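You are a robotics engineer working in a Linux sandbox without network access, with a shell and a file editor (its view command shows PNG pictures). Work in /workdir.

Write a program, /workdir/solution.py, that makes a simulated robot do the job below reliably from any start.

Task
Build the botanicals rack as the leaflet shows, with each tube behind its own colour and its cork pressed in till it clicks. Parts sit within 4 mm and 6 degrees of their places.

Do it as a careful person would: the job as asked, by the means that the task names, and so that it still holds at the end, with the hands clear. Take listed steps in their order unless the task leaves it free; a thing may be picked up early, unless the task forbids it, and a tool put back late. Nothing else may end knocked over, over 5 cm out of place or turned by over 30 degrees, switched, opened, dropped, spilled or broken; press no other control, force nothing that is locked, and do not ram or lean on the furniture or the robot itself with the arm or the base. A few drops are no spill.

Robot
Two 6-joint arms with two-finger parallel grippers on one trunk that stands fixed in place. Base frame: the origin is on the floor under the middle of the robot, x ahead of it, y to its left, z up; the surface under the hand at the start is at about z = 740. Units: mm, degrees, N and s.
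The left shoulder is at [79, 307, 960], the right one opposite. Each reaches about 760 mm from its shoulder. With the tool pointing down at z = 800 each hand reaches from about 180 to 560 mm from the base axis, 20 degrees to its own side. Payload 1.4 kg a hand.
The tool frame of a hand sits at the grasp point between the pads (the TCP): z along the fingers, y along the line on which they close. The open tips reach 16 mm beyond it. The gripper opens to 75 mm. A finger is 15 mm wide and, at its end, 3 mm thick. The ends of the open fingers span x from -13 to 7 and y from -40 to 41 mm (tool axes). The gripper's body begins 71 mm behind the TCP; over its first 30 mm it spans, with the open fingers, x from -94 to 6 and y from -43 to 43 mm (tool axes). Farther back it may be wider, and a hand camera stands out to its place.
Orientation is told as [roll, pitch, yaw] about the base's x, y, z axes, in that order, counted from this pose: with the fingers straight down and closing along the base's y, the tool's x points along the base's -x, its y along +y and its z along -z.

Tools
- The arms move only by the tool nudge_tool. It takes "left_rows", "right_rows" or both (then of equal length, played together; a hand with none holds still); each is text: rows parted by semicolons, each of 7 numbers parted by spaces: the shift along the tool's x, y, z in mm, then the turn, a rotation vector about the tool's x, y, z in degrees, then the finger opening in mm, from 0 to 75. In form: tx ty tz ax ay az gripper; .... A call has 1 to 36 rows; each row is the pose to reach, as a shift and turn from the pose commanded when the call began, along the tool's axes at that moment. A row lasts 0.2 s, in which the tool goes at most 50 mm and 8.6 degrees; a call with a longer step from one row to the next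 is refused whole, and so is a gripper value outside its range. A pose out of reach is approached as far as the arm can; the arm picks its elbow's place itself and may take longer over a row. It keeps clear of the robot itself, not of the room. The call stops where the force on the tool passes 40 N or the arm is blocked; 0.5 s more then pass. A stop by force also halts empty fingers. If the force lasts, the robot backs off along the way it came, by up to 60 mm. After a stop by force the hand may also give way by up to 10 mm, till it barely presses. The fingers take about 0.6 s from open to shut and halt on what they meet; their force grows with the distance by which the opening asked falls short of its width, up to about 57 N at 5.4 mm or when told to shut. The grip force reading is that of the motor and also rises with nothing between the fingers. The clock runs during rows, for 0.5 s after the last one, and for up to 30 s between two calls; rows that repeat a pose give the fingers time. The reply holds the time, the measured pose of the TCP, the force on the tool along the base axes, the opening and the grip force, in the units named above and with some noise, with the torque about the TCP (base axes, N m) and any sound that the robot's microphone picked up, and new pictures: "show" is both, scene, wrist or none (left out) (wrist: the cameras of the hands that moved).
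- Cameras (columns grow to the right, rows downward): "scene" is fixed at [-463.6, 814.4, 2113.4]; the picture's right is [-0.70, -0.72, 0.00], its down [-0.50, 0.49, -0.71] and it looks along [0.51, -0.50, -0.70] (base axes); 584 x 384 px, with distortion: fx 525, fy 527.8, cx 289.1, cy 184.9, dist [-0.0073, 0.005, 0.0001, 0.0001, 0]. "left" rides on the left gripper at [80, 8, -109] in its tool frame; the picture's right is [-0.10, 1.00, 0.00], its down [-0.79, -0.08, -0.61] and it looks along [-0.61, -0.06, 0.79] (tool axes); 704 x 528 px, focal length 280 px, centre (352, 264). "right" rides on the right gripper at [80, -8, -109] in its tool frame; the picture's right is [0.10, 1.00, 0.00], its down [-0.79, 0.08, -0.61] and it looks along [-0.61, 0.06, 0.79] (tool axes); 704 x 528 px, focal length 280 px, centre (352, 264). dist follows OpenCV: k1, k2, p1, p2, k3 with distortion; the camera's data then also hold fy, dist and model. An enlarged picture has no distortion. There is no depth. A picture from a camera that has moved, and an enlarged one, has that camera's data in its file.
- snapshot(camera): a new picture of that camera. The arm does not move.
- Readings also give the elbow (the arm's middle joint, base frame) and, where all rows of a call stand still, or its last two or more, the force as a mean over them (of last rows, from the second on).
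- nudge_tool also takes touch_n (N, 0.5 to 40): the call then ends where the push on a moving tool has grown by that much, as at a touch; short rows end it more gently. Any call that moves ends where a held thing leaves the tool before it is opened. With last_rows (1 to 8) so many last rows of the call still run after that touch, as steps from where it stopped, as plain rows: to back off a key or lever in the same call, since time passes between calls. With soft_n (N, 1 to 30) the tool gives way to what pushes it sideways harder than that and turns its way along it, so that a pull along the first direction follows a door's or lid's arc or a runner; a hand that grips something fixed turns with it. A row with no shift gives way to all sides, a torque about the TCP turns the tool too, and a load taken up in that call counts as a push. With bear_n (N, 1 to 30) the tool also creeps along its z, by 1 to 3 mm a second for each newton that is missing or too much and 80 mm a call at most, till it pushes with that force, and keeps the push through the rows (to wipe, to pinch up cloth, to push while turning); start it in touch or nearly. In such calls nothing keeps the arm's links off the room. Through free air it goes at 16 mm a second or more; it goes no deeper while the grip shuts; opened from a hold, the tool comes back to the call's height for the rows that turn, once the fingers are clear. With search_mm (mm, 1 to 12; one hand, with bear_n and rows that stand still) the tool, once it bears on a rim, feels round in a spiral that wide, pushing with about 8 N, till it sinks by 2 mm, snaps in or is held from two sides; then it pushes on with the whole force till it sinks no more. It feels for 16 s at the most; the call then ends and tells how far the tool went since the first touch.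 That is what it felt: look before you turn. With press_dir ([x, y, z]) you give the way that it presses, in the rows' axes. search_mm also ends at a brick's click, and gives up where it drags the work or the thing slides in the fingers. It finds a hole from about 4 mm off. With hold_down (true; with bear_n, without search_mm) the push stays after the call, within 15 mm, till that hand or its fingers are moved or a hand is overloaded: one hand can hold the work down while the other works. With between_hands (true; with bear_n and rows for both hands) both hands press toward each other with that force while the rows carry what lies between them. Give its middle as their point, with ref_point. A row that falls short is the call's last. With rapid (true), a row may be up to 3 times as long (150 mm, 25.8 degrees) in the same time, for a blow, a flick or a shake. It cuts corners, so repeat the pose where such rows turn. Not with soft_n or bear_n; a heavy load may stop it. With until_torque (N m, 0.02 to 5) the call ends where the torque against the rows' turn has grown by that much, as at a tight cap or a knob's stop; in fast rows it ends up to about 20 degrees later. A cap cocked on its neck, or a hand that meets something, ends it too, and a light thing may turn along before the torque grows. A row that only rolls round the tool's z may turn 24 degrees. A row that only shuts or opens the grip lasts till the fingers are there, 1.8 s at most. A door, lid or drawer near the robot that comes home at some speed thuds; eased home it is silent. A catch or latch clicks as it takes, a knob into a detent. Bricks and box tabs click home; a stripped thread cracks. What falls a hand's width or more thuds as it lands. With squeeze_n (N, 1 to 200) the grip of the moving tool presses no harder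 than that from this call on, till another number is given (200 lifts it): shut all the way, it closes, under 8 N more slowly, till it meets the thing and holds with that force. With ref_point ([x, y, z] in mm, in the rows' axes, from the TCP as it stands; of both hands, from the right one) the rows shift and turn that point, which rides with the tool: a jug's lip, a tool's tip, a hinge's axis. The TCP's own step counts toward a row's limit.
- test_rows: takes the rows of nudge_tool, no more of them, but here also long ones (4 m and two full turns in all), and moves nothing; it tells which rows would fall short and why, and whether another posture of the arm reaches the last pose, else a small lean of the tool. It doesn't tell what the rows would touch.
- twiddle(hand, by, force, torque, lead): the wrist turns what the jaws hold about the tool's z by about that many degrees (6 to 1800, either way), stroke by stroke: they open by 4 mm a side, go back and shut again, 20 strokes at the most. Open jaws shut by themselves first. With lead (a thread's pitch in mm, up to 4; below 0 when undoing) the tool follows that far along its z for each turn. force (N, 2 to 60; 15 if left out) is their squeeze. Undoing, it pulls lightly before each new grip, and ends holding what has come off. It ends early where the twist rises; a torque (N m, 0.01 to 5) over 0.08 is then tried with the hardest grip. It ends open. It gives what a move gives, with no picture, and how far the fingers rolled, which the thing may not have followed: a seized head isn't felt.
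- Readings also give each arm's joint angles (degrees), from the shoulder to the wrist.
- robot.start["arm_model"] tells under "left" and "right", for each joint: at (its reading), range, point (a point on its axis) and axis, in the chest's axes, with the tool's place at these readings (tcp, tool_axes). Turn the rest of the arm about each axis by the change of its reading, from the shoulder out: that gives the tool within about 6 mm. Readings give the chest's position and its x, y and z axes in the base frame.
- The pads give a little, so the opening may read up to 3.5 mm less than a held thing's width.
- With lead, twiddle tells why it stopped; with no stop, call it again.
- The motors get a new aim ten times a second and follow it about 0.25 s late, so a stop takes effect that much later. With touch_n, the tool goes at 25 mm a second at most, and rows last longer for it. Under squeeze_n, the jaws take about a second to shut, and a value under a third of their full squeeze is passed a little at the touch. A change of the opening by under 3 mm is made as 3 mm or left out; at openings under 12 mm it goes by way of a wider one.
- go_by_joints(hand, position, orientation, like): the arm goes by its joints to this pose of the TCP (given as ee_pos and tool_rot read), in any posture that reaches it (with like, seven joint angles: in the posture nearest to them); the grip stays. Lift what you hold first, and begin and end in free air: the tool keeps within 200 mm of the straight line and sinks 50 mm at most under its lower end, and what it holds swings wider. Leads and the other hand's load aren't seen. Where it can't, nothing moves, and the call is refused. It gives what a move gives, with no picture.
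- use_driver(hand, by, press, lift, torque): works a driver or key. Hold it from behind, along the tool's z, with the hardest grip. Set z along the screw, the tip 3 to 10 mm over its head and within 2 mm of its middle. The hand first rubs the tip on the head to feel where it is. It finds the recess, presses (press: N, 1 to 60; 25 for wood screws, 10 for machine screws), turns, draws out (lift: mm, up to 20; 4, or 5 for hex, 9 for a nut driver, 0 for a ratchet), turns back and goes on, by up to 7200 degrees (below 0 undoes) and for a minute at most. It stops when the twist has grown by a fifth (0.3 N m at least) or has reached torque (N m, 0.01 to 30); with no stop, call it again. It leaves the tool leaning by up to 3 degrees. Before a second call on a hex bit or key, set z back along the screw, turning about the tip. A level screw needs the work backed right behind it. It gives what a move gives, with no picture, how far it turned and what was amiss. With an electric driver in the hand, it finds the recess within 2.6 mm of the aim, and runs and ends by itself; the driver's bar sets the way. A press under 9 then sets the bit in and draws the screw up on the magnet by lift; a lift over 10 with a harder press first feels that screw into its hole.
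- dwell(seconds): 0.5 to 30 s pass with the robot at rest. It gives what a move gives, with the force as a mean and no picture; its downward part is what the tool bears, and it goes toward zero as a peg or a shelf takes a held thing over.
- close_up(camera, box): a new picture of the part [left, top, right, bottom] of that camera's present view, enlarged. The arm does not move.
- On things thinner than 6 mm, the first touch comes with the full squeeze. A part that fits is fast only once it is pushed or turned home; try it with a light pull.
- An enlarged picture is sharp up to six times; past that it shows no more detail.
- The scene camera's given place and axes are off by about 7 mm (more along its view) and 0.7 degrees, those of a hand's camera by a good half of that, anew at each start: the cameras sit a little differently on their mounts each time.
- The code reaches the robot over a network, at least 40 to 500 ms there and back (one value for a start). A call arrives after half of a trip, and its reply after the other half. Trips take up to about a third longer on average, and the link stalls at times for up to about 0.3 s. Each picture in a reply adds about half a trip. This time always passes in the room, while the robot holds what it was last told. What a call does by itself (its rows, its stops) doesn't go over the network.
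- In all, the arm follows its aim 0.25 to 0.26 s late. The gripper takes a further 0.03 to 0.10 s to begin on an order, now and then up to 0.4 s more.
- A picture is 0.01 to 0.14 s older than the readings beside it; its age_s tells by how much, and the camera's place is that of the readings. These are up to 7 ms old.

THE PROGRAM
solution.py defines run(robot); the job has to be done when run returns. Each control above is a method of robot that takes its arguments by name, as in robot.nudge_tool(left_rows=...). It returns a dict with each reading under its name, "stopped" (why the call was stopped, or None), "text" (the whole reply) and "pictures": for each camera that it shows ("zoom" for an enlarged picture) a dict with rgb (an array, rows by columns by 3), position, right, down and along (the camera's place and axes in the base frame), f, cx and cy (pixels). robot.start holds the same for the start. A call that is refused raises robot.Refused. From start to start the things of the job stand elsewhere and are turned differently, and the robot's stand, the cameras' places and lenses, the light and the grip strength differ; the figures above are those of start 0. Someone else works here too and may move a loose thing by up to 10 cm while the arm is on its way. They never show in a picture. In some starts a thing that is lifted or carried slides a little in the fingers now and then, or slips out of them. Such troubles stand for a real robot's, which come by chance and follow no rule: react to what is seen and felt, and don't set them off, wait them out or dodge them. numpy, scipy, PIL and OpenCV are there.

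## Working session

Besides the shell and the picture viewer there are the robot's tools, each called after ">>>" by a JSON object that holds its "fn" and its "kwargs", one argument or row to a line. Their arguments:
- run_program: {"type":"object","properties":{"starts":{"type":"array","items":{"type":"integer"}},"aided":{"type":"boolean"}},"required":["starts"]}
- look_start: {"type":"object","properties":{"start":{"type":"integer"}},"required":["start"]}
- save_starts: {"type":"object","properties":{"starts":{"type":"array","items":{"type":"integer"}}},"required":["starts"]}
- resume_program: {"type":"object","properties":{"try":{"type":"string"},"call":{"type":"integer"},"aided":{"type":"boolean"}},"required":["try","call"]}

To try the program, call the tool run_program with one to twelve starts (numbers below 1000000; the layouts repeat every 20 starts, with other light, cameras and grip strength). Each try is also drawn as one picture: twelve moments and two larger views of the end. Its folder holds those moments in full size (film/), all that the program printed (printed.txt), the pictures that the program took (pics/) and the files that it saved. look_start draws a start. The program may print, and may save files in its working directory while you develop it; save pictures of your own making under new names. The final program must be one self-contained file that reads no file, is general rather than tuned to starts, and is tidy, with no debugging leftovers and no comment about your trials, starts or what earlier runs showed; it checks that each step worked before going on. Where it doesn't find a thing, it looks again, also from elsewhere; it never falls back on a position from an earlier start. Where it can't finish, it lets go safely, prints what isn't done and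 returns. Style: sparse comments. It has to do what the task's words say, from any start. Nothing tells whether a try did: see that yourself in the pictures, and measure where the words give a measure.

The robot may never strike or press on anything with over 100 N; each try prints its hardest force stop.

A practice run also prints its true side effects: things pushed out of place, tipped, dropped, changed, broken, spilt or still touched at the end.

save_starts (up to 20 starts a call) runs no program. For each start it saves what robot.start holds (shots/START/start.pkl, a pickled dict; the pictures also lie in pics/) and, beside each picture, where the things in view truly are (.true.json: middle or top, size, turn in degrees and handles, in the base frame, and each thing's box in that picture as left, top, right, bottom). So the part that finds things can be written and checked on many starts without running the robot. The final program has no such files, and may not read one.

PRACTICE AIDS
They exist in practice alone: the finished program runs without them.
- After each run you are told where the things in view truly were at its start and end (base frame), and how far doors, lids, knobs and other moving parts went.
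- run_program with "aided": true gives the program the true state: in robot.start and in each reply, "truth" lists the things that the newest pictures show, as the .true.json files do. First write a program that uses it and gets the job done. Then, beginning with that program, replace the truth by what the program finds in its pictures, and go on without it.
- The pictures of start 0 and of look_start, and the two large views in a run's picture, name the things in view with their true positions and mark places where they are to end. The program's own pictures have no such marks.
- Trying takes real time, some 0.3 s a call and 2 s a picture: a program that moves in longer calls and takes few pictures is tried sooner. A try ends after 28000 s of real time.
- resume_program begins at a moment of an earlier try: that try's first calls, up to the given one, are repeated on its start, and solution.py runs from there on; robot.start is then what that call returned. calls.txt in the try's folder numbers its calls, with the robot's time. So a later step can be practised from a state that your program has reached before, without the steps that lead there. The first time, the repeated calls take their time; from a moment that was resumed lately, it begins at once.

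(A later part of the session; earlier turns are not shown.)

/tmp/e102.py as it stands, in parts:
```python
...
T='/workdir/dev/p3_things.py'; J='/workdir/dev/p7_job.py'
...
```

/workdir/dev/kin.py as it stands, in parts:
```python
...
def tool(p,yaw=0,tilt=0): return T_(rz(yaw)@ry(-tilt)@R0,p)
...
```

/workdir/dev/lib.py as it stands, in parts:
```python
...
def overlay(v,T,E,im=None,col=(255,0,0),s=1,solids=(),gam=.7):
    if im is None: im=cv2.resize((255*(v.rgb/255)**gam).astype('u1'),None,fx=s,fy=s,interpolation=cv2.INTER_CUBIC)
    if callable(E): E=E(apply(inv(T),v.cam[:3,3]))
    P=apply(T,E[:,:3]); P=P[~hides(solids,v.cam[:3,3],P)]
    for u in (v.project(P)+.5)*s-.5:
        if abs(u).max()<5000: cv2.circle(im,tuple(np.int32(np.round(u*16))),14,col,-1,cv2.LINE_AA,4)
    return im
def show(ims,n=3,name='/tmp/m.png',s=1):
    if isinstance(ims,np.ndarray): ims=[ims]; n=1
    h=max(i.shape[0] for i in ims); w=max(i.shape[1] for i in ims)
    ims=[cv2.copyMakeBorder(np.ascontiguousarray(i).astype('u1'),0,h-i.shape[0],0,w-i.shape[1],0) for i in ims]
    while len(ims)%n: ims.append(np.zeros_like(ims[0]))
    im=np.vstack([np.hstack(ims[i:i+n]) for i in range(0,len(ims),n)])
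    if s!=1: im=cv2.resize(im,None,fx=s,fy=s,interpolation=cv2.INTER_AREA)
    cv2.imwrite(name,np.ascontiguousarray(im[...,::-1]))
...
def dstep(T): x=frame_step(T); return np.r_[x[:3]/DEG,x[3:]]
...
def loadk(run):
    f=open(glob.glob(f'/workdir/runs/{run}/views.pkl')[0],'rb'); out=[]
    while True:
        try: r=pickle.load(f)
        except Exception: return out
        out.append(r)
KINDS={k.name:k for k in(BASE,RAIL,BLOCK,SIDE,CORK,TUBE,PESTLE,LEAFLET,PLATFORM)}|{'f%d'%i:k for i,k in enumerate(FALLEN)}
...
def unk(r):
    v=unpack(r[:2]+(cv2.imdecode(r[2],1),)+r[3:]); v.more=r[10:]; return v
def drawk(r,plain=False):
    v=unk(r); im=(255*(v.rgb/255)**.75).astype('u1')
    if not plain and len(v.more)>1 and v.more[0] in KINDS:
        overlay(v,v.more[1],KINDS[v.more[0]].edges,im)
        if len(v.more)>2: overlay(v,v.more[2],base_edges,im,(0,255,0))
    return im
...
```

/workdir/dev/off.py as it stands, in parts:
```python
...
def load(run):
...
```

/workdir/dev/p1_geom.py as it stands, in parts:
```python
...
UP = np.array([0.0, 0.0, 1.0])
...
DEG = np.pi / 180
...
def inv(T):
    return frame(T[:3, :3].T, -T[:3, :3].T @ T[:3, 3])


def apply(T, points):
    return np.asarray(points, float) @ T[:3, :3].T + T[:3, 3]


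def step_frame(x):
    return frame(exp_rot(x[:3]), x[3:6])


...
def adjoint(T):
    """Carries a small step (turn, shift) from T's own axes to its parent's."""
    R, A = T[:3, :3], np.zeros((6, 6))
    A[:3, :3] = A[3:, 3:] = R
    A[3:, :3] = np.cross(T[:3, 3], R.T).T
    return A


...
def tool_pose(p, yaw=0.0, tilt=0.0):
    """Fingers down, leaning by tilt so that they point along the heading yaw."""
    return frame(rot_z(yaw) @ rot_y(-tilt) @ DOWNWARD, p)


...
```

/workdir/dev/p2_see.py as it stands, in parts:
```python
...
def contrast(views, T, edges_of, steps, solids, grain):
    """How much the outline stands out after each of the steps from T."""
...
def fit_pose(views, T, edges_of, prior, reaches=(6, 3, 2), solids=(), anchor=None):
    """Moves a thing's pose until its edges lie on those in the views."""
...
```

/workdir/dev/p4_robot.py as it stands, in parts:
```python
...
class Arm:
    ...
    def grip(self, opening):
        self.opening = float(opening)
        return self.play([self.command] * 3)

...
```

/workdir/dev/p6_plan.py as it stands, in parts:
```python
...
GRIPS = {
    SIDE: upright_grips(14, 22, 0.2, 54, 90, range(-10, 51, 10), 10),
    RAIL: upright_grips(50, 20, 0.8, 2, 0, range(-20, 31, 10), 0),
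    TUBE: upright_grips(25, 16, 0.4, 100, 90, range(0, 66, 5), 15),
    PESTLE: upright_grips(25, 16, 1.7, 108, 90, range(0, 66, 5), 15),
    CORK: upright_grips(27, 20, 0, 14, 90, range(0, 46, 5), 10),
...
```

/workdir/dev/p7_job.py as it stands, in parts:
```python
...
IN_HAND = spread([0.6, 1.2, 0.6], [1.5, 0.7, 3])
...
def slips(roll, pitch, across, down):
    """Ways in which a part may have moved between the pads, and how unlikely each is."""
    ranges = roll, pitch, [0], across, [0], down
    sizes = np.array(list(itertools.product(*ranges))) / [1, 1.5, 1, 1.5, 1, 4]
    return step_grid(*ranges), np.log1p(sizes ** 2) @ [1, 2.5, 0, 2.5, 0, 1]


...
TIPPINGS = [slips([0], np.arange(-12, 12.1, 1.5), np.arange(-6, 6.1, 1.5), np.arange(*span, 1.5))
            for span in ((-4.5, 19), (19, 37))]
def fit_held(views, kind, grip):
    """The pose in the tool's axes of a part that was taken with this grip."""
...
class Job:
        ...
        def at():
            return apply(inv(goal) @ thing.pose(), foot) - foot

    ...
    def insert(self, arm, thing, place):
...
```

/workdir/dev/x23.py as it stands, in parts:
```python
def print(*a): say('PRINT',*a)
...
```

```bash
cd /workdir; grep -n "@" runs/043_start162/log.txt | sed -n 12,36p | tr '\n' ' '; cat dev/v.py; cat dev/lib.py | head -60; sed -n 1,192p dev/p3_things.py
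```

```text
62:  @11 survey 93:  @12 stand 100:  @13 close 113:  @14 held 141:  @15 stand 148:  @16 close 169:  @17 held 179:  @18 held 189:  @19 held 205:  @20 blocked 252:  @21 blocked 407:  @22 survey 408:  @23 survey 409:  @24 survey 410:  @25 survey 411:  @26 survey 412:  @27 survey 450:  @28 held 460:  @29 held 470:  @30 held 488:  @31 blocked 626:  @32 survey 627:  @33 survey 628:  @34 survey 629:  @35 survey import sys; sys.path.insert(0,'/workdir/dev')
from lib import *
# v.py run ncols scale idx... (idx with p suffix: plain)
K=loadk(sys.argv[1]); ims=[]
for a in sys.argv[4:]:
    i=int(a.rstrip('p')); im=drawk(K[i],a.endswith('p')); cv2.putText(im,f'{i} {K[i][0]}',(4,20),0,.7,(255,255,0),2); ims.append(im)
show(ims,int(sys.argv[2]),s=float(sys.argv[3]))
import glob,pickle,json,os
for f in sorted(glob.glob('/workdir/dev/p[1-9]_*.py')): exec(compile(open(f).read(),f,'exec'))
SAY=[True]
def say(*a):
    if SAY[0]: print(' '.join(np.array2string(x,precision=2,suppress_small=True) if isinstance(x,np.ndarray) else f'{x:.2f}' if isinstance(x,float) else str(x) for x in a))
def keep(*a): pass
def ck(*a): pass
np.set_printoptions(precision=2,suppress=True,linewidth=170)
def cam_of(p): return frame(orthonormal(np.array([p['right'],p['down'],p['along']]).T),p['position'])
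def read_pose(r,h): return frame(Rotation.from_euler('xyz',r[h+'_tool_rot'],degrees=True).as_matrix()@DOWNWARD,r[h+'_ee_pos'])
def loadv(run):
    L=pickle.load(open(glob.glob(f'/workdir/runs/{run}/log.pkl')[0],'rb')); out=[]; last=None
    for name,k,r in L:
        if 'left_ee_pos' in r: last=r
        for c,p in (r.get('pictures') or {}).items():
            h=k['camera'] if c=='zoom' else c
            if h=='scene': continue
            v=View(p,h,np.array(last[h+'_joint angles'])[Chain.JOINTS],read_pose(last,h),last[h+'_gripper_width'])
            v.given=cam_of(p); v.tag=name; v.r=last; v.cmd=k.get('cmd',{}).get(h); out.append(v)
    return L,out
def overlay(v,T,E,im=None,col=(255,0,0),s=1,solids=(),gam=.7):
    if im is None: im=cv2.resize((255*(v.rgb/255)**gam).astype('u1'),None,fx=s,fy=s,interpolation=cv2.INTER_CUBIC)
    if callable(E): E=E(apply(inv(T),v.cam[:3,3]))
    P=apply(T,E[:,:3]); P=P[~hides(solids,v.cam[:3,3],P)]
    for u in (v.project(P)+.5)*s-.5:
        if abs(u).max()<5000: cv2.circle(im,tuple(np.int32(np.round(u*16))),14,col,-1,cv2.LINE_AA,4)
    return im
def show(ims,n=3,name='/tmp/m.png',s=1):
    if isinstance(ims,np.ndarray): ims=[ims]; n=1
    h=max(i.shape[0] for i in ims); w=max(i.shape[1] for i in ims)
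    ims=[cv2.copyMakeBorder(np.ascontiguousarray(i).astype('u1'),0,h-i.shape[0],0,w-i.shape[1],0) for i in ims]
    while len(ims)%n: ims.append(np.zeros_like(ims[0]))
    im=np.vstack([np.hstack(ims[i:i+n]) for i in range(0,len(ims),n)])
    if s!=1: im=cv2.resize(im,None,fx=s,fy=s,interpolation=cv2.INTER_AREA)
    cv2.imwrite(name,np.ascontiguousarray(im[...,::-1]))
def truth(s):
    out=[]
    for c in ('scene','left','right'):
        for x in json.load(open(f'/workdir/shots/{s%20}/pics/000_{c}.true.json'))['things']:
            if not any(o['name']==x['name'] and o['centre']==x['centre'] for o in out): out.append(x)
    return out
def tpose(t): return standing(*t['centre'][:2],t['yaw'],t['foot_top_z'][0])
def dstep(T): x=frame_step(T); return np.r_[x[:3]/DEG,x[3:]]
def unpack(rec):
    tag,h,rgb,f,c,q,tool,w,cam,mount=rec[:10]
    v=View({'rgb':rgb,'f':f,'cx':c[0],'cy':c[1]},h,q,tool,w); v.set_mount(mount); v.cam=cam; v.tag=tag; return v
def loadx(run):
    L,*rest=pickle.load(open(glob.glob(f'/workdir/runs/{run}/log.pkl')[0],'rb')); return [unpack(r) for r in L],*rest
def loadk(run):
    f=open(glob.glob(f'/workdir/runs/{run}/views.pkl')[0],'rb'); out=[]
    while True:
        try: r=pickle.load(f)
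        except Exception: return out
        out.append(r)
KINDS={k.name:k for k in(BASE,RAIL,BLOCK,SIDE,CORK,TUBE,PESTLE,LEAFLET,PLATFORM)}|{'f%d'%i:k for i,k in enumerate(FALLEN)}
def kname(k): return next((n for n in KINDS if KINDS[n] is k),"posed")
def unk(r):
    v=unpack(r[:2]+(cv2.imdecode(r[2],1),)+r[3:]); v.more=r[10:]; return v
def drawk(r,plain=False):
    v=unk(r); im=(255*(v.rgb/255)**.75).astype('u1')


# ------------------------------------------------------------- the parts
# Each part's own frame stands in the middle of its underside.

BASE_TOP, SLOT_X, SHOULDER = 24.0, 140.0, 77.0
SLOT_FLOOR, HOLE_FLOOR = 10.0, 10.0
HOLES = np.array([-105.0, -63.0, -21.0, 21.0, 63.0, 105.0])
LABELS = ("blue", "brown", "pink", "yellow", "green", "white")
BLOCK_PLACES = box_corners((-55, 0, 55), (-30, 30), [5])
BAND = (93.0, 109.0)
OWN = "the colour that the part is named after"
BASE_MARKS = np.vstack(
    [rectangle(0, -35, BASE_TOP + 0.2, 126, 11, LIGHT)]
    + [rectangle(s * SLOT_X, 0, BASE_TOP, 7.65, 25.7, DARK, 3) for s in (-1, 1)]
    + [arc(x, 0, BASE_TOP, 13.5, DARK) for x in HOLES])
RAIL_MARKS = np.vstack(
    [rectangle(s * SLOT_X, 0, 12, 7.75, 11.6, ANY, 3) for s in (-1, 1)]
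    + [arc(x, 0, 12, 13.5, ANY) for x in HOLES])


def block_of(x, y, low, high):
    return (-x, -y, low), (x, y, high), False


def rod(r, low, high):
    return (-r, -r, low), (r, r, high), True


def unhidden(edges, eye, solid):
    return edges[~hides([(np.eye(4), *solid)], eye, edges[:, :3])]


def base_edges(eye):
    return np.vstack([box_edges((-160, -50, 0), (160, 50, BASE_TOP), eye, DARK), BASE_MARKS])


def rail_edges(eye):
    return np.vstack([box_edges((-160, -25, 0), (160, 25, 12), eye, WARM, radius=0.3), RAIL_MARKS])


def block_edges(eye):
    return box_edges((-85, -56, 0), (85, 56, 36), eye, WARM)


def side_edges(eye):
    """The short edges across the thickness are sampled more closely: they alone tell the place along the face."""
    body = box_edges((-7, -25, 0), (7, 25, SHOULDER), eye, WARM, ANY, 1.2, 1.2)
    body = body[(abs(body[:, 1]) > 12) | (body[:, 2] < SHOULDER - 2)]
    tenon = box_edges((-7, -11.1, SHOULDER), (7, 11.1, 92), eye, ANY, ANY, 1.2, 1.2)
    edges = np.vstack([unhidden(body, eye, block_of(7, 11.1, SHOULDER, 92)),
                       unhidden(tenon[tenon[:, 2] > SHOULDER + 1.5], eye, block_of(7, 25, 0, SHOULDER))])
    return edges[(abs(edges[:, 3]) > 0.5) | (np.arange(len(edges)) % 3 == 0)]


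def cork_edges(eye):
    stem = [flanks(9.8, 1, 11, eye, WARM, 2), rim(9.8, 0.5, eye, WARM, True, -1)]
    head = [flanks(13.5, 11, 24, eye, WARM, 2), rim(13.5, 11, eye, ANY, True, -1), rim(13.5, 24.1, eye, ANY, True, 1)]
    for piece, r, z, rise in ((stem, 9.8, 0.5, -1), (head, 13.5, 11, -1), (head, 12.3, 26, 1)):
        if (eye[2] - z) * rise > 0:
            piece.append(rim(r, z, eye, WARM, False, rise, 14))
    return np.vstack([unhidden(np.vstack(stem), eye, rod(13.5, 11, 26)), unhidden(np.vstack(head), eye, rod(9.8, 0, 11))])


def band_edges(eye):
    return np.vstack([flanks(12.75, *BAND, eye, ANY, 2), rim(12.75, BAND[0], eye, ANY, True, -1, 18),
                      rim(12.75, BAND[1], eye, LIGHT, True, 1, 22), rim(12.75, BAND[1], eye, ANY, False, 1, 22)])


def tube_edges(eye):
    """The glass hardly shows: the band and the contents stand for the tube."""
    contents = np.vstack([flanks(10.8, 3, BAND[0], eye, ANY, 6), rim(10.8, 1.8, eye, ANY, True, -1, 30)])
    return np.vstack([band_edges(eye), unhidden(contents, eye, rod(12.75, *BAND))])


def pestle_edges(eye):
    edges = [flanks(12.2, 9, 100, eye, ANY, 4), flanks(12.2, 100, 124, eye, ANY, r_high=13),
             rim(10.8, 0, eye, ANY, True, -1, 22), rim(11.3, 132, eye, ANY, True, 1, 24)]
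    if eye[2] - 132 > 0.5 * norm(eye[:2]):
        edges.append(rim(11.3, 132, eye, ANY, False, 1, 14))
    return np.vstack(edges)


def leaflet_edges(eye):
    return np.vstack([line((-210, 0, 0), (210, 0, 0), (0, -1, 0), ANY, 6)]
                     + [line((s * 210, 0, 0), (s * 210, 96, 265), (s, 0, 0), ANY, 6) for s in (-1, 1)])


def ring(name, weight, r, z, n=6):
    return [(name, (r * np.cos(a), r * np.sin(a), z), weight) for a in np.arange(n) * 2 * np.pi / n]


def upright_rod(body):
    return (probes_at(body, 1, [0], [0], (12, 45, 78)) + probes_at(OWN, 1.5, [0], [0], (97, 104))
            + ring(body, -0.3, 30, 20) + ring(body, -0.3, 30, 100))


def lying_rod(body):
    return (probes_at(body, 1, (-52, -20, 12), [0], [14]) + probes_at(OWN, 1.5, [38], (-4, 4), [20])
            + probes_at(body, -0.4, (-52, -6, 40), (-30, 30), [12]) + probes_at(body, -0.6, (-86, 86), [0], [12]))


class Kind:
    """What one sort of part looks like. Its look repeats every period degrees (0: round)."""

    def __init__(self, name, edges, solids, probes, period, turn_step=0, sure=1.1):
        self.name, self.edges, self.solids, self.probes = name, edges, solids, probes
        self.period, self.sure = period, sure
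        self.righted, self.rest = None, np.eye(4)
        self.least = 0.35 if name in ("block", "tube", "leaflet") else 0.5
        self.area = (190, -580), (680, 500)
        self.yaws = np.arange(0, period, turn_step) if period else [0]
        self.corners = np.vstack([box_corners(*zip(low, high)) for low, high, _ in solids])
        self.height = self.corners[:, 2].max()
        self.apart = 22 if self.corners[:, 0].max() < 50 else 60
        turns = np.arange(-3, 4) * turn_step / 2.5 if period else [0]
        self.steps = step_grid([0], [0], turns, np.arange(-12, 13, 3), np.arange(-12, 13, 3), [0])


def posed(kind, rest, probes=(), period=360, turn_step=10, sure=1.1):
    """A kind of part that is not upright; rest is its old frame in the new one."""
    corners = [apply(rest, box_corners(*zip(low, high))) for low, high, _ in kind.solids]
    fallen = Kind(kind.name, lambda eye: moved(rest, kind.edges(apply(inv(rest), eye))),
                  [(points.min(0), points.max(0), not period) for points in corners], probes, period, turn_step, sure)
    fallen.righted, fallen.rest = kind, rest
    return fallen


def toppled(kind, spin, *looks):
    """A kind of part that has turned by spin and then fallen toward x."""
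    rest = frame(np.round(rot_y(90) @ rot_z(spin)))
    return posed(kind, shift(-kind.height / 2, 0, -apply(rest, kind.corners)[:, 2].min()) @ rest, *looks)


BASE = Kind("base", base_edges, [block_of(160, 50, 0, BASE_TOP)],
            [p for name, x in zip(LABELS, HOLES) for p in probes_at(name, 1, (x - 8, x + 8), (-39, -31), [BASE_TOP])]
            + probes_at("slate", 0.6, np.linspace(-145, 145, 7), (-12, 15, 38), [BASE_TOP])
            + probes_at("slate", -0.6, np.linspace(-120, 120, 4), (-75, 75), [0]), 360, 3)
RAIL = Kind("rail", rail_edges, [block_of(160, 25, 0, 12)],
            probes_at("wood", 1, np.linspace(-152, 152, 9), (-19, 19), [12])
            + probes_at("wood", -1, np.linspace(-150, 150, 7), (-42, 42), [6])
            + probes_at("wood", -2, (-176, 176), (-12, 12), [6]), 180, 3, 1.4)
BLOCK = Kind("block", block_edges, [block_of(85, 56, 0, 36)],
             probes_at("wood", 1, (-78, -27, 27, 78), (-49, 0, 49), [36])
             + probes_at("vivid", 1, (-78, -27, 27, 78), (-49, 49), [36])
             + probes_at("vivid", 1.5, (-55, 0, 55), (-30, 30), (70, 106))
             + probes_at("wood", -1, np.linspace(-70, 70, 3), (-85, 85), [18])
             + probes_at("wood", -1, (-112, 112), (-35, 0, 35), [18]), 180, 5, 1.0)
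SIDE = Kind("side", side_edges, [block_of(7, 25, 0, SHOULDER), block_of(7, 11.1, SHOULDER, 92)],
            probes_at("wood", 1, [0], (-20, 0, 20), (6, 40, 72)) + probes_at("wood", 2, [0], [0], [88])
            + probes_at("wood", -0.4, (-24, 24), (-12, 12), (6, 72))
            + probes_at("wood", -0.4, [0], (-42, 42), (6, 72)), 180, 15, 1.2)
CORK = Kind("cork", cork_edges, [rod(9.8, 0, 11), rod(13.5, 11, 26)],
            ring("wood", 1, 8, 22) + ring("wood", -0.75, 26, 16, 8), 0, 0, 1.3)
TUBE = Kind("tube", tube_edges, [rod(12.7, 0, 125)], upright_rod("odd"), 0)
PESTLE = Kind("pestle", pestle_edges, [rod(12.2, 0, 100), rod(13, 100, 137)], upright_rod(OWN), 0)
LEAFLET = Kind("leaflet", leaflet_edges,
               [((-210, 0.36 * z, z), (210, 193 - 0.36 * z, z + 22), False) for z in range(0, 264, 22)],
               [p for z in (8, 50, 130) for p in probes_at("white", 1, np.linspace(-195, 195, 7), [0.36 * z], [z])]
               + probes_at("white", -1.5, np.linspace(-195, 195, 7), [-14], [0])
               + probes_at("white", -2, (-228, 228), (10, 30), [0]), 360, 3, 0.9)
LEAFLET.yaws, LEAFLET.area = np.arange(-130, -49, 3), ((420, -350), (740, 350))
PLATFORM = Kind("platform", None, [((-90, -440, -150), (157, 440, -98), False)], [], 0)
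FLAT_SIDE = toppled(SIDE, 0, probes_at("wood", 1, (-39, -8, 24), (-18, 0, 18), [10]) + probes_at("wood", 2, [39], [0], [10])
                    + probes_at("wood", -1, (-39, 24), (-38, 38), [7]) + probes_at("wood", -1, (-59, 46), (-22, 22), [7]),
                    360, 10, 1.2)
EDGEWISE_SIDE = toppled(SIDE, 90, probes_at("wood", 1, (-39, -8, 24), [0], (6, 25, 45)) + probes_at("wood", 2, [40], [0], [28])
                        + probes_at("wood", -0.5, (-39, 24), (-24, 24), (4, 48)) + probes_at("wood", -1, (-62, 62), [0], (4, 48)),
                        360, 10, 1.2)
LYING_CORK = toppled(CORK, 0, ring("wood", 1, 7, 16) + ring("wood", -0.75, 27, 13, 8), 360, 90, 1.3)
UPENDED_CORK = toppled(LYING_CORK, 0, ring("wood", 1, 7, 12) + ring("wood", -0.75, 26, 10, 8), 0, 0, 1.3)
LYING_TUBE = toppled(TUBE, 0, lying_rod("odd"))
LYING_PESTLE = toppled(PESTLE, 0, lying_rod(OWN))
FALLEN = [FLAT_SIDE, EDGEWISE_SIDE, LYING_CORK, UPENDED_CORK, LYING_TUBE, LYING_PESTLE]
ON_TABLE = np.diag(1 / np.r_[0.5 * DEG, 0.5 * DEG, 10 * DEG, 15, 15, 3] ** 2)
AROUND = step_grid([0], [0], range(-24, 25, 8), range(-16, 17, 4), range(-16, 17, 4), [0])
PUSHES = step_grid([0], [0], [0], np.arange(-108, 109, 4), np.arange(-108, 109, 4), [0])


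def fit_standing(view, kind, T, solids=(), prior=ON_TABLE):
    """Finds a thing that stands within about 12 mm of T."""
    T = snap([view], T, kind.edges, kind.steps, solids, 3)
    return fit_pose([view], T, kind.edges, prior, (6, 4, 3, 2, 2), solids)


def search_base(view, solids=()):
    best = None
    for _, T in search([view], BASE.probes, (220, -300), (680, 260), 4, BASE.yaws, 2):
        fit = fit_pose([view], T, base_edges, spread(4, 20), (14, 10, 7, 5, 3, 2, 2), solids)
        if best is None or fit.good * fit.count > best.good * best.count:
            best = fit
    return best
```

```bash
cd /workdir; python3 dev/v.py 043_start162 3 0.65 17p 17 19 30 20p 46
```

```text
(no output)
```

View /tmp/m.png

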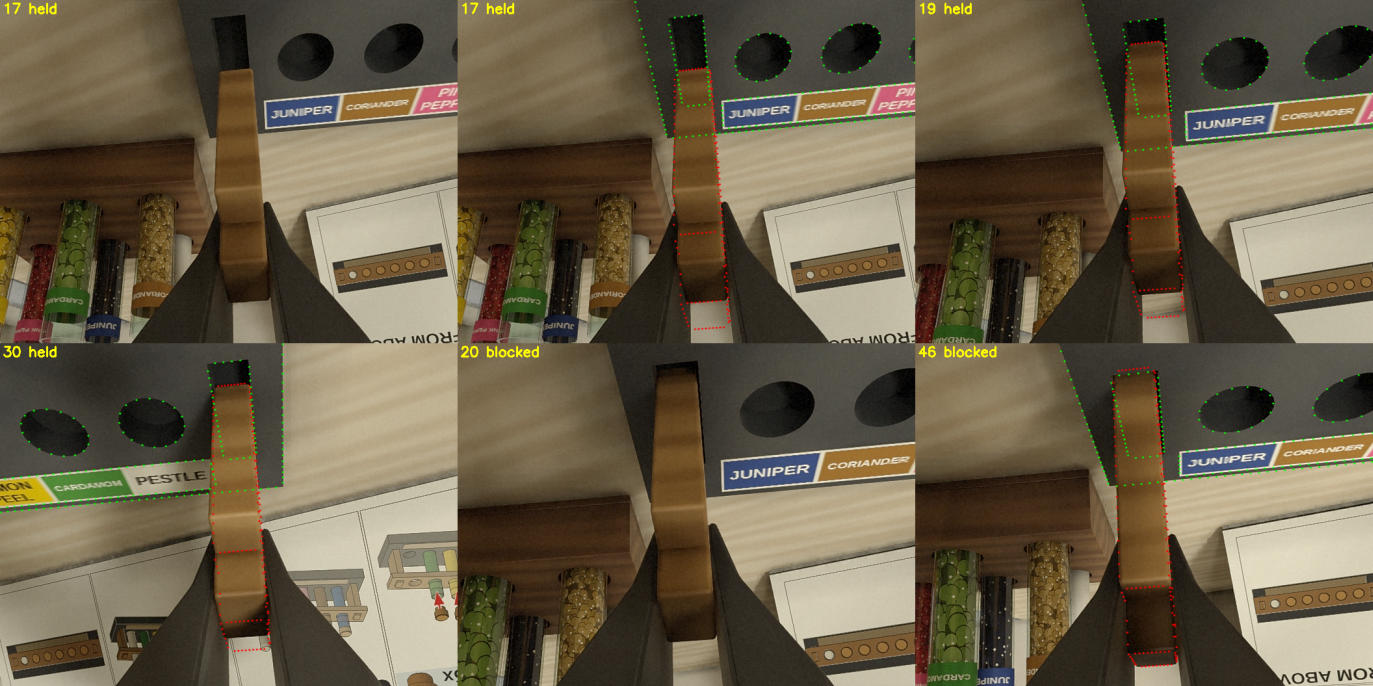

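```bash
cd /workdir; cat /tmp/t106.py; sed -n '/^def contrast/,/^def search/p' dev/p2_see.py | head -150
```

```text
import pickle,numpy as np
for k in ('pestle','side','rail','tube'):
    R=pickle.load(open(f'/tmp/res_{k}.pkl','rb')); print(k,len(R)); m=[]
    for run,i,t,F in R:
        if len(F)<2: continue
        a=np.argmax([f[0]-.04*j for j,f in enumerate(F)]); b=np.argmax([f[2]-1*j for j,f in enumerate(F)])
        far=[f for f in F[1:] if abs(f[3][5]-F[0][3][5])>3]
        if far: m.append((F[0][0]-max(f[0] for f in far),F[0][2]-max(f[2] for f in far)))
        if abs(F[a][3][5])>4 or abs(F[b][3][5])>4: print(' ',run[-3:],i,t,a,b,' '.join('%.2f/%d/%.0f z%.0f'%(*f[:3],f[3][5]) for f in F[:3]))
    if m: print(' margins',np.percentile(m,[2,5,10,25,50],axis=0).T.round(2).tolist())
def contrast(views, T, edges_of, steps, solids, grain):
    """How much the outline stands out after each of the steps from T."""
    score = np.zeros(len(steps))
    for view in views:
        edges, uv, _, out = in_sight(view, T, edges_of(apply(inv(T), view.cam[:3, 3])), solids)
        if len(edges) < 8:
            continue
        edges, out = edges[::1 + len(edges) // 120], out[::1 + len(edges) // 120]
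        to_cam = inv(view.cam) @ T @ steps
        X = edges[:, :3] @ to_cam[:, :3, :3].transpose(0, 2, 1) + to_cam[:, None, :3, 3]
        uv, across = view.pixels(X), out * np.maximum(0.6 * grain * view.f / np.maximum(X[..., 2:], 30), 1.5)
        change = sample(view.tones, uv + across) - sample(view.tones, uv - across)
        light, warm, kinds = change[..., 0], change[..., 1] + change[..., 2], edges[:, 9]
        sharp = np.select([kinds == DARK, kinds == LIGHT, kinds == WARM],
                          [light, -light, 0.3 * abs(light) - warm], 0.4 * norm(change, axis=-1))
        seen = sample(view.free, uv + across) * sample(view.free, uv - across)
        score += (np.tanh(sharp / 0.3) * seen).sum(1)
    return score


def snap(views, T, edges_of, steps, solids, grain, doubt=0.0):
    """Tries a grid of steps, grain millimetres apart, and keeps the one whose outline stands out most."""
    score = contrast(views, T, edges_of, steps, solids, grain) - doubt - 1e-3 * norm(steps - np.eye(4), axis=(1, 2))
    return T @ steps[score.argmax()]


def step_grid(*ranges):
    """All steps from six lists: turns about x, y, z (degrees), shifts along them."""
    return np.array([step_frame(np.r_[np.array(x[:3]) * DEG, x[3:]]) for x in itertools.product(*ranges)])


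class Fit:
    """A fitted pose: info is what the pictures alone tell, good the share of edges met."""

    def __init__(self, T, info, good, count):
        self.T, self.info, self.good, self.count = T, info, good, count


def fit_pose(views, T, edges_of, prior, reaches=(6, 3, 2), solids=(), anchor=None):
    """Moves a thing's pose until its edges lie on those in the views."""
    anchor = T if anchor is None else anchor
    for reach in reaches:
        matches = []
        for view in views:
            zoom = view.f / 280
            edges = edges_of(apply(inv(T), view.cam[:3, 3]))
            matches.append((view, zoom ** 0.5) + edge_matches(
                view, T, edges, solids, reach * zoom ** (1 if reach > 2 else 0.6)))
        for scale in (reach / 2, reach / 3, reach / 5, reach / 5):
            info, pull, met, count = np.zeros((6, 6)), np.zeros(6), 0.0, 0
            for view, coarse, P, target, out, clear in matches:
                to_cam = inv(view.cam) @ T
                X = apply(to_cam, P)
                miss = ((view.pixels(X) - target) * out).sum(1) / coarse
                G = np.c_[out, -(out * X[:, :2]).sum(1) / X[:, 2]] * view.f / X[:, 2:] / coarse
                G = G @ to_cam[:3, :3]
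                jac = np.c_[np.cross(P, G), G]
                weight = clear / (1 + (miss / scale) ** 2) ** 1.5 / (2.5 * scale) ** 2
                info += jac.T @ (jac * weight[:, None])
                pull += jac.T @ (weight * miss)
                met += ((abs(miss) < 0.9) & (clear > 0.2)).sum()
                count += len(P)
            T = T @ step_frame(-np.linalg.solve(info + prior, pull + prior @ frame_step(inv(anchor) @ T)))
    return Fit(T, info, met / max(count, 1), count)


def search(views, probes, low, high, step, yaws, count=3, apart=25):
```

```bash
cd /workdir; cat /tmp/t105.py | head -40; cat > /tmp/t110.py <<'EOF'
import sys; sys.path.insert(0,'/workdir/dev')
from lib import *
K=loadk('043_start162')
for i in (17,18,19,28,30):
    v=unk(K[i]); kind=KINDS[v.more[0]]; grip=GRIPS[kind][0].at(v.more[3]); v.cam=v.mount
    pinch = tool_pose(grip.tips + 4 * UP, grip.heading)
    prior = adjoint(inv(pinch)).T @ IN_HAND @ adjoint(inv(pinch))
    T0=inv(grip.tool); print(i,grip.tips,grip.tilt)
    for span in ((-4.5,3),(3,10),(10,19),(19,37)):
        steps,doubt=slips([0], np.arange(-12, 12.1, 1.5), np.arange(-6, 6.1, 1.5), np.arange(*span, 1.5))
        S=pinch@steps@inv(pinch)
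        c=contrast([v],T0,kind.edges,S,(),1.5); j=(c-doubt).argmax()
        f=fit_pose([v],T0@S[j],kind.edges,prior,(3,2,2,2))
        print('  ',span,'%.1f %.1f'%(c[j],doubt[j]),dstep(S[j]),'%.2f'%f.good,f.count,dstep(grip.tool@f.T))
EOF
python3 /tmp/t110.py
```

```text
import sys; sys.path.insert(0,'/workdir/dev')
from lib import *
import lib,inspect
src=open('/workdir/dev/p7_job.py').read(); src=src[src.index('def fit_held'):src.index('class Job')]
src=src[:src.rindex('    return max')]+"    return [(f,contrast(views,f.T,kind.edges,np.eye(4)[None],(),1)[0]) for f in fits]\n"
exec(src)
for k in sys.argv[1:]:
    res=[]
    for run,i,r in pickle.load(open(f'/tmp/held_{k}.pkl','rb')):
        v=unk(r); K=KINDS[k]; g=GRIPS[K][0].at(v.more[3])
        res.append((run,i,round(g.tilt),[(f.good,f.count,c,dstep(g.tool@f.T)) for f,c in fit_held([v],K,g)]))
    pickle.dump(res,open(f'/tmp/res_{k}.pkl','wb'))
17 [-0.   -0.52 52.65] 20.0
   (-4.5, 3) 70.1 4.2 [ 0.   0.   0.  -0.  -3.   1.5] 0.70 66 [ 0.05  0.04  0.07  0.09 -3.26  2.43]
   (3, 10) 71.7 7.6 [ 4.5  -0.    0.    0.    4.44 -8.78] 0.66 73 [ 4.88 -0.04  0.07  0.18  5.09 -8.13]
   (10, 19) 68.7 9.5 [ 4.5  -0.    0.    0.    5.94 -9.78] 0.68 74 [ 4.29 -0.01  0.06  0.17  5.47 -8.71]
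   (19, 37) 53.0 4.9 [  0.    0.    0.    0.    1.5 -19. ] 0.64 80 [  0.06   0.09   0.04   0.1    1.23 -18.73]
18 [-0.   -0.52 52.65] 20.0
   (-4.5, 3) 70.4 4.2 [ 0.   0.   0.  -0.  -3.   1.5] 0.67 66 [-0.11  0.04  0.03  0.1  -3.06  2.17]
   (3, 10) 72.2 7.6 [ 4.5  -0.    0.    0.    4.44 -8.78] 0.66 73 [ 4.66 -0.04  0.05  0.18  5.01 -8.27]
   (10, 19) 69.2 9.5 [ 4.5  -0.    0.    0.    5.94 -9.78] 0.68 74 [ 4.21 -0.06  0.01  0.19  5.58 -8.85]
   (19, 37) 62.4 3.8 [  0.    0.    0.    0.    0.  -26.5] 0.75 83 [ -0.22   0.02  -0.01   0.1    0.8  -27.33]
19 [-0.   -0.52 52.65] 20.0
   (-4.5, 3) 72.4 3.5 [-1.5   0.    0.   -0.   -2.98  0.01] 0.72 68 [-0.76  0.17  0.06 -0.07 -1.47 -0.47]
   (3, 10) 73.1 7.6 [ 4.5  -0.    0.    0.    4.44 -8.78] 0.59 74 [ 4.83  0.04  0.05 -0.01  5.48 -8.39]
   (10, 19) 71.4 9.5 [ 4.5  -0.    0.    0.    5.94 -9.78] 0.64 74 [ 4.46  0.34  0.06 -0.38  5.66 -8.74]
   (19, 37) 59.8 4.9 [  0.    0.    0.    0.    1.5 -19. ] 0.61 104 [ -0.02   0.16  -0.02  -0.39   1.32 -18.97]
28 [-0.   -0.52 52.65] 20.0
   (-4.5, 3) 68.9 4.2 [ 0.   0.   0.  -0.  -3.   1.5] 0.66 67 [-0.1   0.06  0.05  0.08 -3.29  2.31]
   (3, 10) 65.1 0.8 [ 0.   0.   0.   0.   0.  -4.5] 0.61 70 [ 0.07  0.    0.05  0.15  0.46 -3.87]
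   (10, 19) 68.6 9.5 [ 4.5  -0.    0.    0.    5.94 -9.78] 0.61 75 [ 4.33 -0.02  0.04  0.18  5.3  -8.62]
   (19, 37) 50.5 4.9 [ -1.5    0.     0.    -0.    -1.48 -18.99] 0.56 81 [ -1.7    0.03   0.07   0.12  -1.7  -18.89]
30 [-0.   -0.52 52.65] 20.0
   (-4.5, 3) 68.4 4.2 [ 0.   0.   0.  -0.  -3.   1.5] 0.70 66 [-0.07  0.23  0.03 -0.12 -3.29  2.35]
   (3, 10) 65.1 0.8 [ 0.   0.   0.   0.   0.  -4.5] 0.64 70 [-0.12 -0.06  0.02  0.13  1.07 -4.62]
   (10, 19) 63.0 3.0 [  0.    0.    0.    0.    0.  -17.5] 0.62 80 [  0.17  -0.04  -0.     0.11  -0.6  -16.89]
   (19, 37) 60.2 3.2 [  0.   0.   0.   0.   0. -19.] 0.59 80 [ -0.23   0.03   0.01   0.01  -0.01 -18.04]
```

```bash
cd /workdir; cat > /tmp/t111.py <<'EOF'
import sys; sys.path.insert(0,'/workdir/dev')
from lib import *
K=loadk('043_start162'); ims=[]
v=unk(K[17]); kind=KINDS[v.more[0]]; grip=GRIPS[kind][0].at(v.more[3]); v.cam=v.mount
T0=inv(grip.tool); print('eye',apply(grip.tool,v.mount[:3,3]))
for x in (None,[0,0,0,0,0,0],[0,0,0,0,0,-6],[0,0,0,0,-4,-6],[0,0,0,0,0,-12],[-3,0,0,0,-6,-3]):
    if x is None: im=overlay(v,T0,np.zeros((0,10)),s=1.5)
    else: im=overlay(v,T0@step_frame(np.r_[np.array(x[:3])*DEG,x[3:]]),kind.edges,s=1.5)
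    ims.append(im[90:790,450:680])
show(ims,6)
EOF
python3 /tmp/t111.py; grep -n "close side\|stand side" runs/043_start162/log.txt | head; python3 - <<'EOF'
import sys; sys.path.insert(0,'/workdir/dev')
from lib import *
K=loadk('043_start162')
show([drawk(K[i]) for i in (13,15,16)],3,'/tmp/n.png',.65)
EOF
```

```text
eye [  -7.42 -122.01  142.57]
94:  stand side 0.81 139 [-0.2 0.0 0.3 0.0 0.0 0.9]
101:  close side 0.87 278 [-0.0 0.2 0.0 0.3 1.2 0.8]
142:  stand side 0.88 102 [-0.2 0.0 -0.1 -0.5 -1.6 -0.1]
149:  close side 0.95 204 [0.3 -0.1 -0.2 -0.0 1.0 0.2]
688:  stand side 0.82 139 [0.2 -0.2 -0.1 0.9 1.1 -0.3]
696:  stand side 0.80 102 [-0.0 -0.1 -0.4 0.5 -0.4 0.5]
705:  close side 0.81 204 [0.1 0.2 -0.1 -0.9 -0.6 0.6]
822:  stand side 0.85 111 [0.1 0.1 -2.0 0.6 0.1 -0.4]
829:  close side 0.82 278 [-0.1 0.0 -0.4 -0.6 1.7 2.3]
```

View /tmp/m.png

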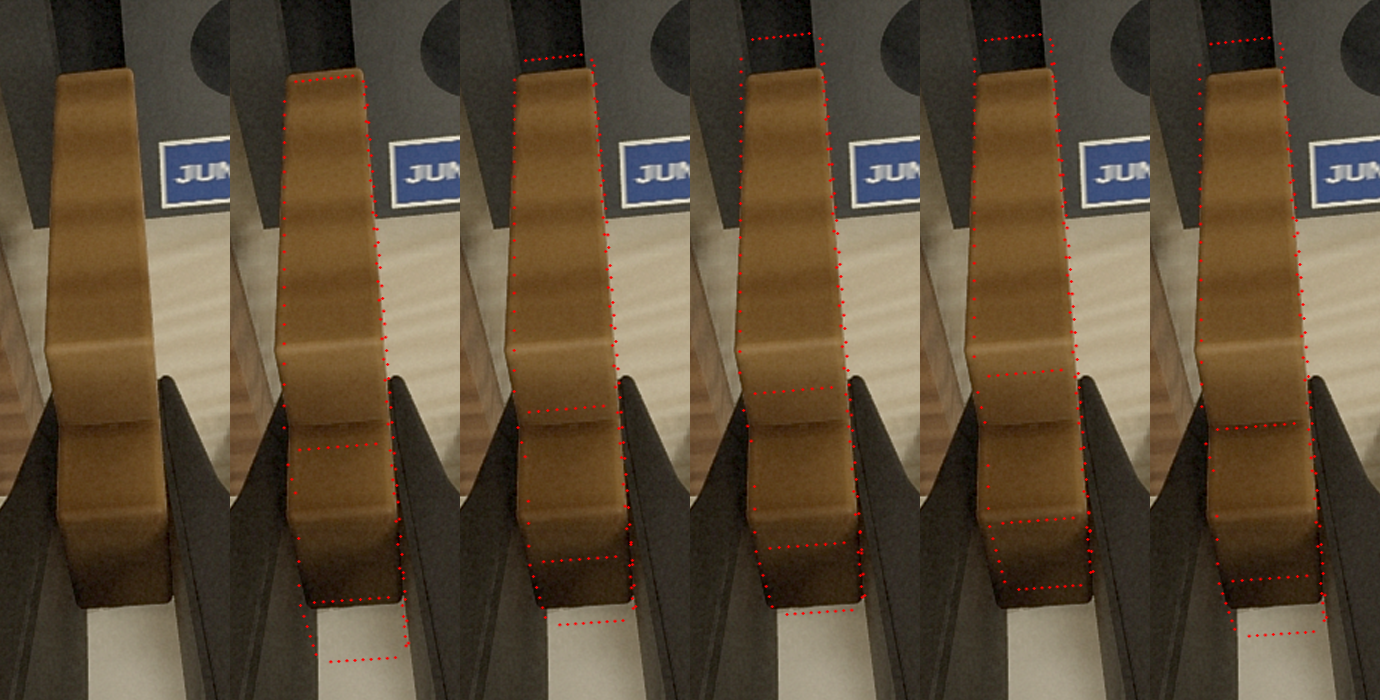

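View /tmp/n.png

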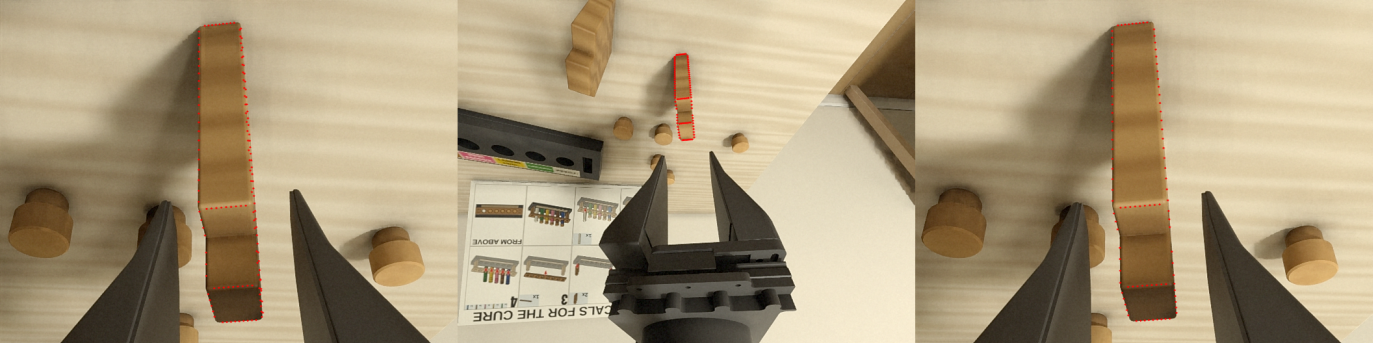

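```bash
cd /workdir; cat > /tmp/t112.py <<'EOF'
import sys; sys.path.insert(0,'/workdir/dev')
from lib import *
K=loadk('043_start162')
for i in (17,19,30):
    v=unk(K[i]); kind=KINDS[v.more[0]]; grip=GRIPS[kind][0].at(v.more[3]); v.cam=v.mount
    pinch = tool_pose(grip.tips + 4 * UP, grip.heading)
    prior = adjoint(inv(pinch)).T @ IN_HAND @ adjoint(inv(pinch))
    T0=inv(grip.tool); print(i)
    for span in ((-20,-16),(-16,-12),(-12,-8),(-8,-4),(-4,4),(4,8),(8,12),(12,16),(16,21)):
        steps,doubt=slips([0], np.arange(*span, 1), np.arange(-8, 8.1, 1), np.arange(-4,14,1))
        S=pinch@steps@inv(pinch)
        c=contrast([v],T0,kind.edges,S,(),1.5); j=(c-.3*doubt).argmax()
        f=fit_pose([v],T0@S[j],kind.edges,prior,(3,2,2,2))
        print('  ',span,'%.1f %.1f'%(c[j],doubt[j]),dstep(steps[j]),'%.2f'%f.good,f.count,dstep(grip.tool@f.T))
EOF
python3 /tmp/t112.py; sed -n 150,172p runs/043_start162/log.txt | cut -c1-170
```

```text
17
   (-20, -16) 67.5 22.8 [  0. -17.   0.   8.   0.  11.] 0.66 80 [16.84 -0.16 -0.01  0.24  8.39 -8.9 ]
   (-16, -12) 68.3 21.2 [  0. -16.   0.   6.   0.  12.] 0.69 81 [15.77 -0.12 -0.    0.24  8.7  -9.66]
   (-12, -8) 74.4 18.5 [  0. -11.   0.   7.   0.   4.] 1.00 95 [10.47 -0.3  -0.49  0.36  3.09 -2.97]
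   (-8, -4) 73.3 9.6 [ 0. -6.  0.  1.  0.  8.] 0.70 73 [ 5.89 -0.03  0.08  0.19  4.82 -7.3 ]
   (-4, 4) 69.9 2.6 [ 0.  0.  0.  2.  0. -1.] 0.64 67 [-0.49  0.06  0.06  0.09 -3.01  1.84]
   (4, 8) 65.8 5.2 [0. 4. 0. 0. 0. 0.] 0.61 66 [-3.12  0.12  0.1   0.08 -2.19 -0.78]
   (8, 12) 62.0 15.4 [ 0.  8.  0. -5.  0.  4.] 0.64 66 [-7.19  0.04  0.08  0.13 -1.15 -4.35]
   (12, 16) 56.5 14.7 [ 0. 12.  0. -3.  0. -2.] 0.56 63 [-11.12   0.09   0.08   0.1   -7.2    2.48]
   (16, 21) 53.1 13.5 [ 0. 16.  0.  0.  0.  8.] 0.59 69 [-16.16   0.12   0.03   0.05 -16.13  -6.41]
19
   (-20, -16) 69.1 22.6 [  0. -17.   0.   8.   0.  10.] 0.58 81 [16.55 -0.05 -0.1  -0.32  7.55 -7.55]
   (-16, -12) 69.9 21.7 [  0. -15.   0.   7.   0.  12.] 0.54 81 [ 15.5   -0.2   -0.01   0.14   9.13 -10.25]
   (-12, -8) 76.4 18.5 [  0. -11.   0.   7.   0.   4.] 0.92 78 [10.57 -0.23 -0.01  0.2   3.27 -3.04]
   (-8, -4) 74.0 8.0 [ 0. -5.  0.  0.  0.  9.] 0.62 74 [ 5.16  0.32  0.07 -0.3   5.42 -8.14]
   (-4, 4) 72.2 1.8 [0. 1. 0. 1. 0. 0.] 0.72 87 [-0.74  0.08 -0.01 -0.29 -1.47 -0.45]
   (4, 8) 69.3 6.2 [ 0.  4.  0. -1.  0.  1.] 0.64 67 [-3.58  0.17  0.05 -0.11 -1.7  -1.43]
   (8, 12) 68.5 10.3 [0. 8. 0. 0. 0. 9.] 0.72 94 [-7.88  0.15  0.02 -0.4  -7.17 -8.98]
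   (12, 16) 63.8 12.0 [ 0. 12.  0.  1.  0.  4.] 0.67 90 [-11.93   0.17  -0.01  -0.41 -12.62  -2.31]
   (16, 21) 62.0 22.0 [ 0. 20.  0. -6.  0. 10.] 0.59 92 [-19.55   0.25  -0.07  -0.42 -12.37  -7.39]
30
   (-20, -16) 66.4 22.8 [  0. -17.   0.   8.   0.  11.] 0.58 81 [16.89 -0.21 -0.06  0.25  8.02 -8.51]
   (-16, -12) 68.1 22.3 [  0. -16.   0.   8.   0.  10.] 0.65 79 [15.92  0.05 -0.05 -0.03  6.82 -6.99]
   (-12, -8) 74.9 17.6 [  0. -10.   0.   6.   0.   5.] 0.87 76 [10.39 -0.26 -0.06  0.26  3.1  -3.09]
   (-8, -4) 72.9 9.6 [ 0. -6.  0.  1.  0.  8.] 0.58 73 [ 5.94 -0.17 -0.02  0.22  4.85 -7.28]
   (-4, 4) 69.4 7.0 [ 0. -4.  0.  0.  0.  9.] 0.55 74 [ 4.51 -0.11  0.01  0.16  4.78 -8.24]
   (4, 8) 70.8 10.3 [0. 7. 0. 1. 0. 8.] 0.79 71 [-8.16  0.02  0.    0.04 -8.17 -8.55]
   (8, 12) 71.0 11.2 [0. 8. 0. 1. 0. 9.] 0.76 71 [-8.24  0.02  0.01  0.03 -8.17 -8.59]
   (12, 16) 66.0 15.0 [ 0. 12.  0. -2.  0. 10.] 0.71 69 [-11.15  -0.02   0.01   0.06  -8.89  -9.02]
   (16, 21) 62.0 20.4 [ 0. 16.  0. -5.  0. 12.] 0.62 68 [-15.72   0.08   0.01  -0.01 -10.61  -8.88]
 #60 l 6 [2.8 1.3 5.0 -0.4 -0.1 -0.1 36.0]  -> [357.1 323.8 815.1] F [-0.3 0.4 1.1] w 36.10  
   settle [-0.2 -0.3 0.6] 0.19
 #61 l 3 [0.0 0.0 0.0 0.0 0.0 0.0 0.0]  -> [356.4 323.8 814.4] F [-0.4 0.7 0.3] w 13.30  
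grasp miss [0.9 0.3 1.1] 13.30
   GRIPPED side [6.9 23.1 -1.7] z 787.78 w 13.30
 #62 l 6 [-0.6 -0.7 -0.2 0.0 -0.1 -0.1 0.0]  -> [356.4 323.6 814.4] F [0.0 -0.3 -0.3] w 13.30  
   TRUE rack side [358.0 323.0 822.0] -80.00 [775.0, 868.0]
 #63 l 9 [-16.1 -0.5 -36.6 0.0 0.0 0.0 0.0]  -> [354.0 323.2 850.4] F [0.0 0.4 -0.7] w 13.30  
travel left [329.0 324.0 925.0] [399.0 -97.0 869.0]
   TRUE rack side [356.0 322.0 899.0] -80.00 [852.0, 945.0]
 #64 l 7 [-28.6 -0.7 -72.0 -0.1 0.5 -0.0 0.0]  -> [352.6 323.1 927.7] F [0.7 0.7 -1.0] w 13.30  
   TRUE rack side [426.0 -99.0 841.0] -108.00 [790.0, 892.0]
   SLIP side [-4.9 17.2 -7.5] z 846.64 w 13.30
 #65 l 17 [34.7 -441.2 46.5 14.9 -5.0 24.7 0.0]  -> [413.1 -113.4 879.2] F [-1.0 1.9 -0.8] w 13.30  
 #66 snapshot 
  rack 0.98 376 [-0.1 -0.1 0.2 -0.4 0.2 -0.0]
 #67 close_up 
  rack 0.99 539 [-0.1 0.0 -0.0 -0.1 0.1 0.1]
  held 0.70 66 1 [0.1 0.0 0.1 0.1 -3.3 2.4]
  @17 held
  at 36 [-0.0 0.1 0.3 -2.4 -2.1 50.8]
   TRUE rack side [429.0 -102.0 823.0] -108.00 [772.0, 874.0]
 #68 l 6 [4.4 -0.1 18.8 0.4 -0.0 0.2 0.0]  -> [417.4 -116.0 861.1] F [-0.1 0.1 -0.7] w 13.30  
```

```bash
cd /workdir; ls -la /tmp/held_*.pkl; cat /tmp/t104.py; cat > /tmp/t113.py <<'EOF'
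import sys; sys.path.insert(0,'/workdir/dev')
from lib import *
import time
for k in sys.argv[1:]:
    res=[]; t0=time.time()
    for run,i,r in pickle.load(open(f'/tmp/held_{k}.pkl','rb')):
        v=unk(r); kind=KINDS[k]; grip=GRIPS[kind][0].at(v.more[3])
        f0=fit_held([v],kind,grip); v.cam=v.mount
        pinch = tool_pose(grip.tips + 4 * UP, grip.heading)
        prior = adjoint(inv(pinch)).T @ IN_HAND @ adjoint(inv(pinch))
        T0=inv(grip.tool); steps,doubt=TIPPINGS[0]; S=pinch@steps@inv(pinch)
        c=contrast([v],T0,kind.edges,S,(),1.5); X=np.array([dstep(s) for s in steps]) if not res else X
        F=[f0]
        for lo,hi in ((-13,-8),(-8,-4),(4,8),(8,13)):
            j=np.where((X[:,1]>lo)&(X[:,1]<hi),c-.1*doubt,-99).argmax()
            F.append(fit_pose([v],T0@S[j],kind.edges,prior,(3,2,2,2)))
        res.append((run,i,round(grip.tilt),[(f.good,f.count,dstep(inv(pinch)@grip.tool@f.T@pinch)) for f in F]))
    pickle.dump(res,open(f'/tmp/res2_{k}.pkl','wb')); print(k,len(res),time.time()-t0)
EOF
```

```text
-rw-r--r-- 1 agent agent 157448779 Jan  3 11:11 /tmp/held_cork.pkl
-rw-r--r-- 1 agent agent  34773544 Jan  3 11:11 /tmp/held_pestle.pkl
-rw-r--r-- 1 agent agent  33166737 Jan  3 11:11 /tmp/held_rail.pkl
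-rw-r--r-- 1 agent agent  68254220 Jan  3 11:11 /tmp/held_side.pkl
-rw-r--r-- 1 agent agent 171538217 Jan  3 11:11 /tmp/held_tube.pkl
import sys; sys.path.insert(0,'/workdir/dev')
from lib import *
out=[]
for d in sorted(glob.glob('/workdir/runs/04[0-2]*/views.pkl')):
    run=d.split('/')[-2]
    for i,r in enumerate(loadk(run)):
        if r[0]=='held' and run!='040_start158': out.append((run,i,r))
for k in ('pestle','side','cork','rail','tube'):
    pickle.dump([o for o in out if o[2][10]==k],open(f'/tmp/held_{k}.pkl','wb'))
P=[o for o in out if o[2][10]=='pestle']; print(len(P))
ims=[]
for run,i,r in P[::5][:12]:
    v=unk(r); im=drawk(r,True); g=GRIPS[PESTLE][0].at(v.more[3]); cv2.putText(im,f'{run[-3:]} {i} t{g.tilt:.0f}',(4,30),0,1,(255,255,0),2); ims.append(im)
show(ims,4,s=.45)
```

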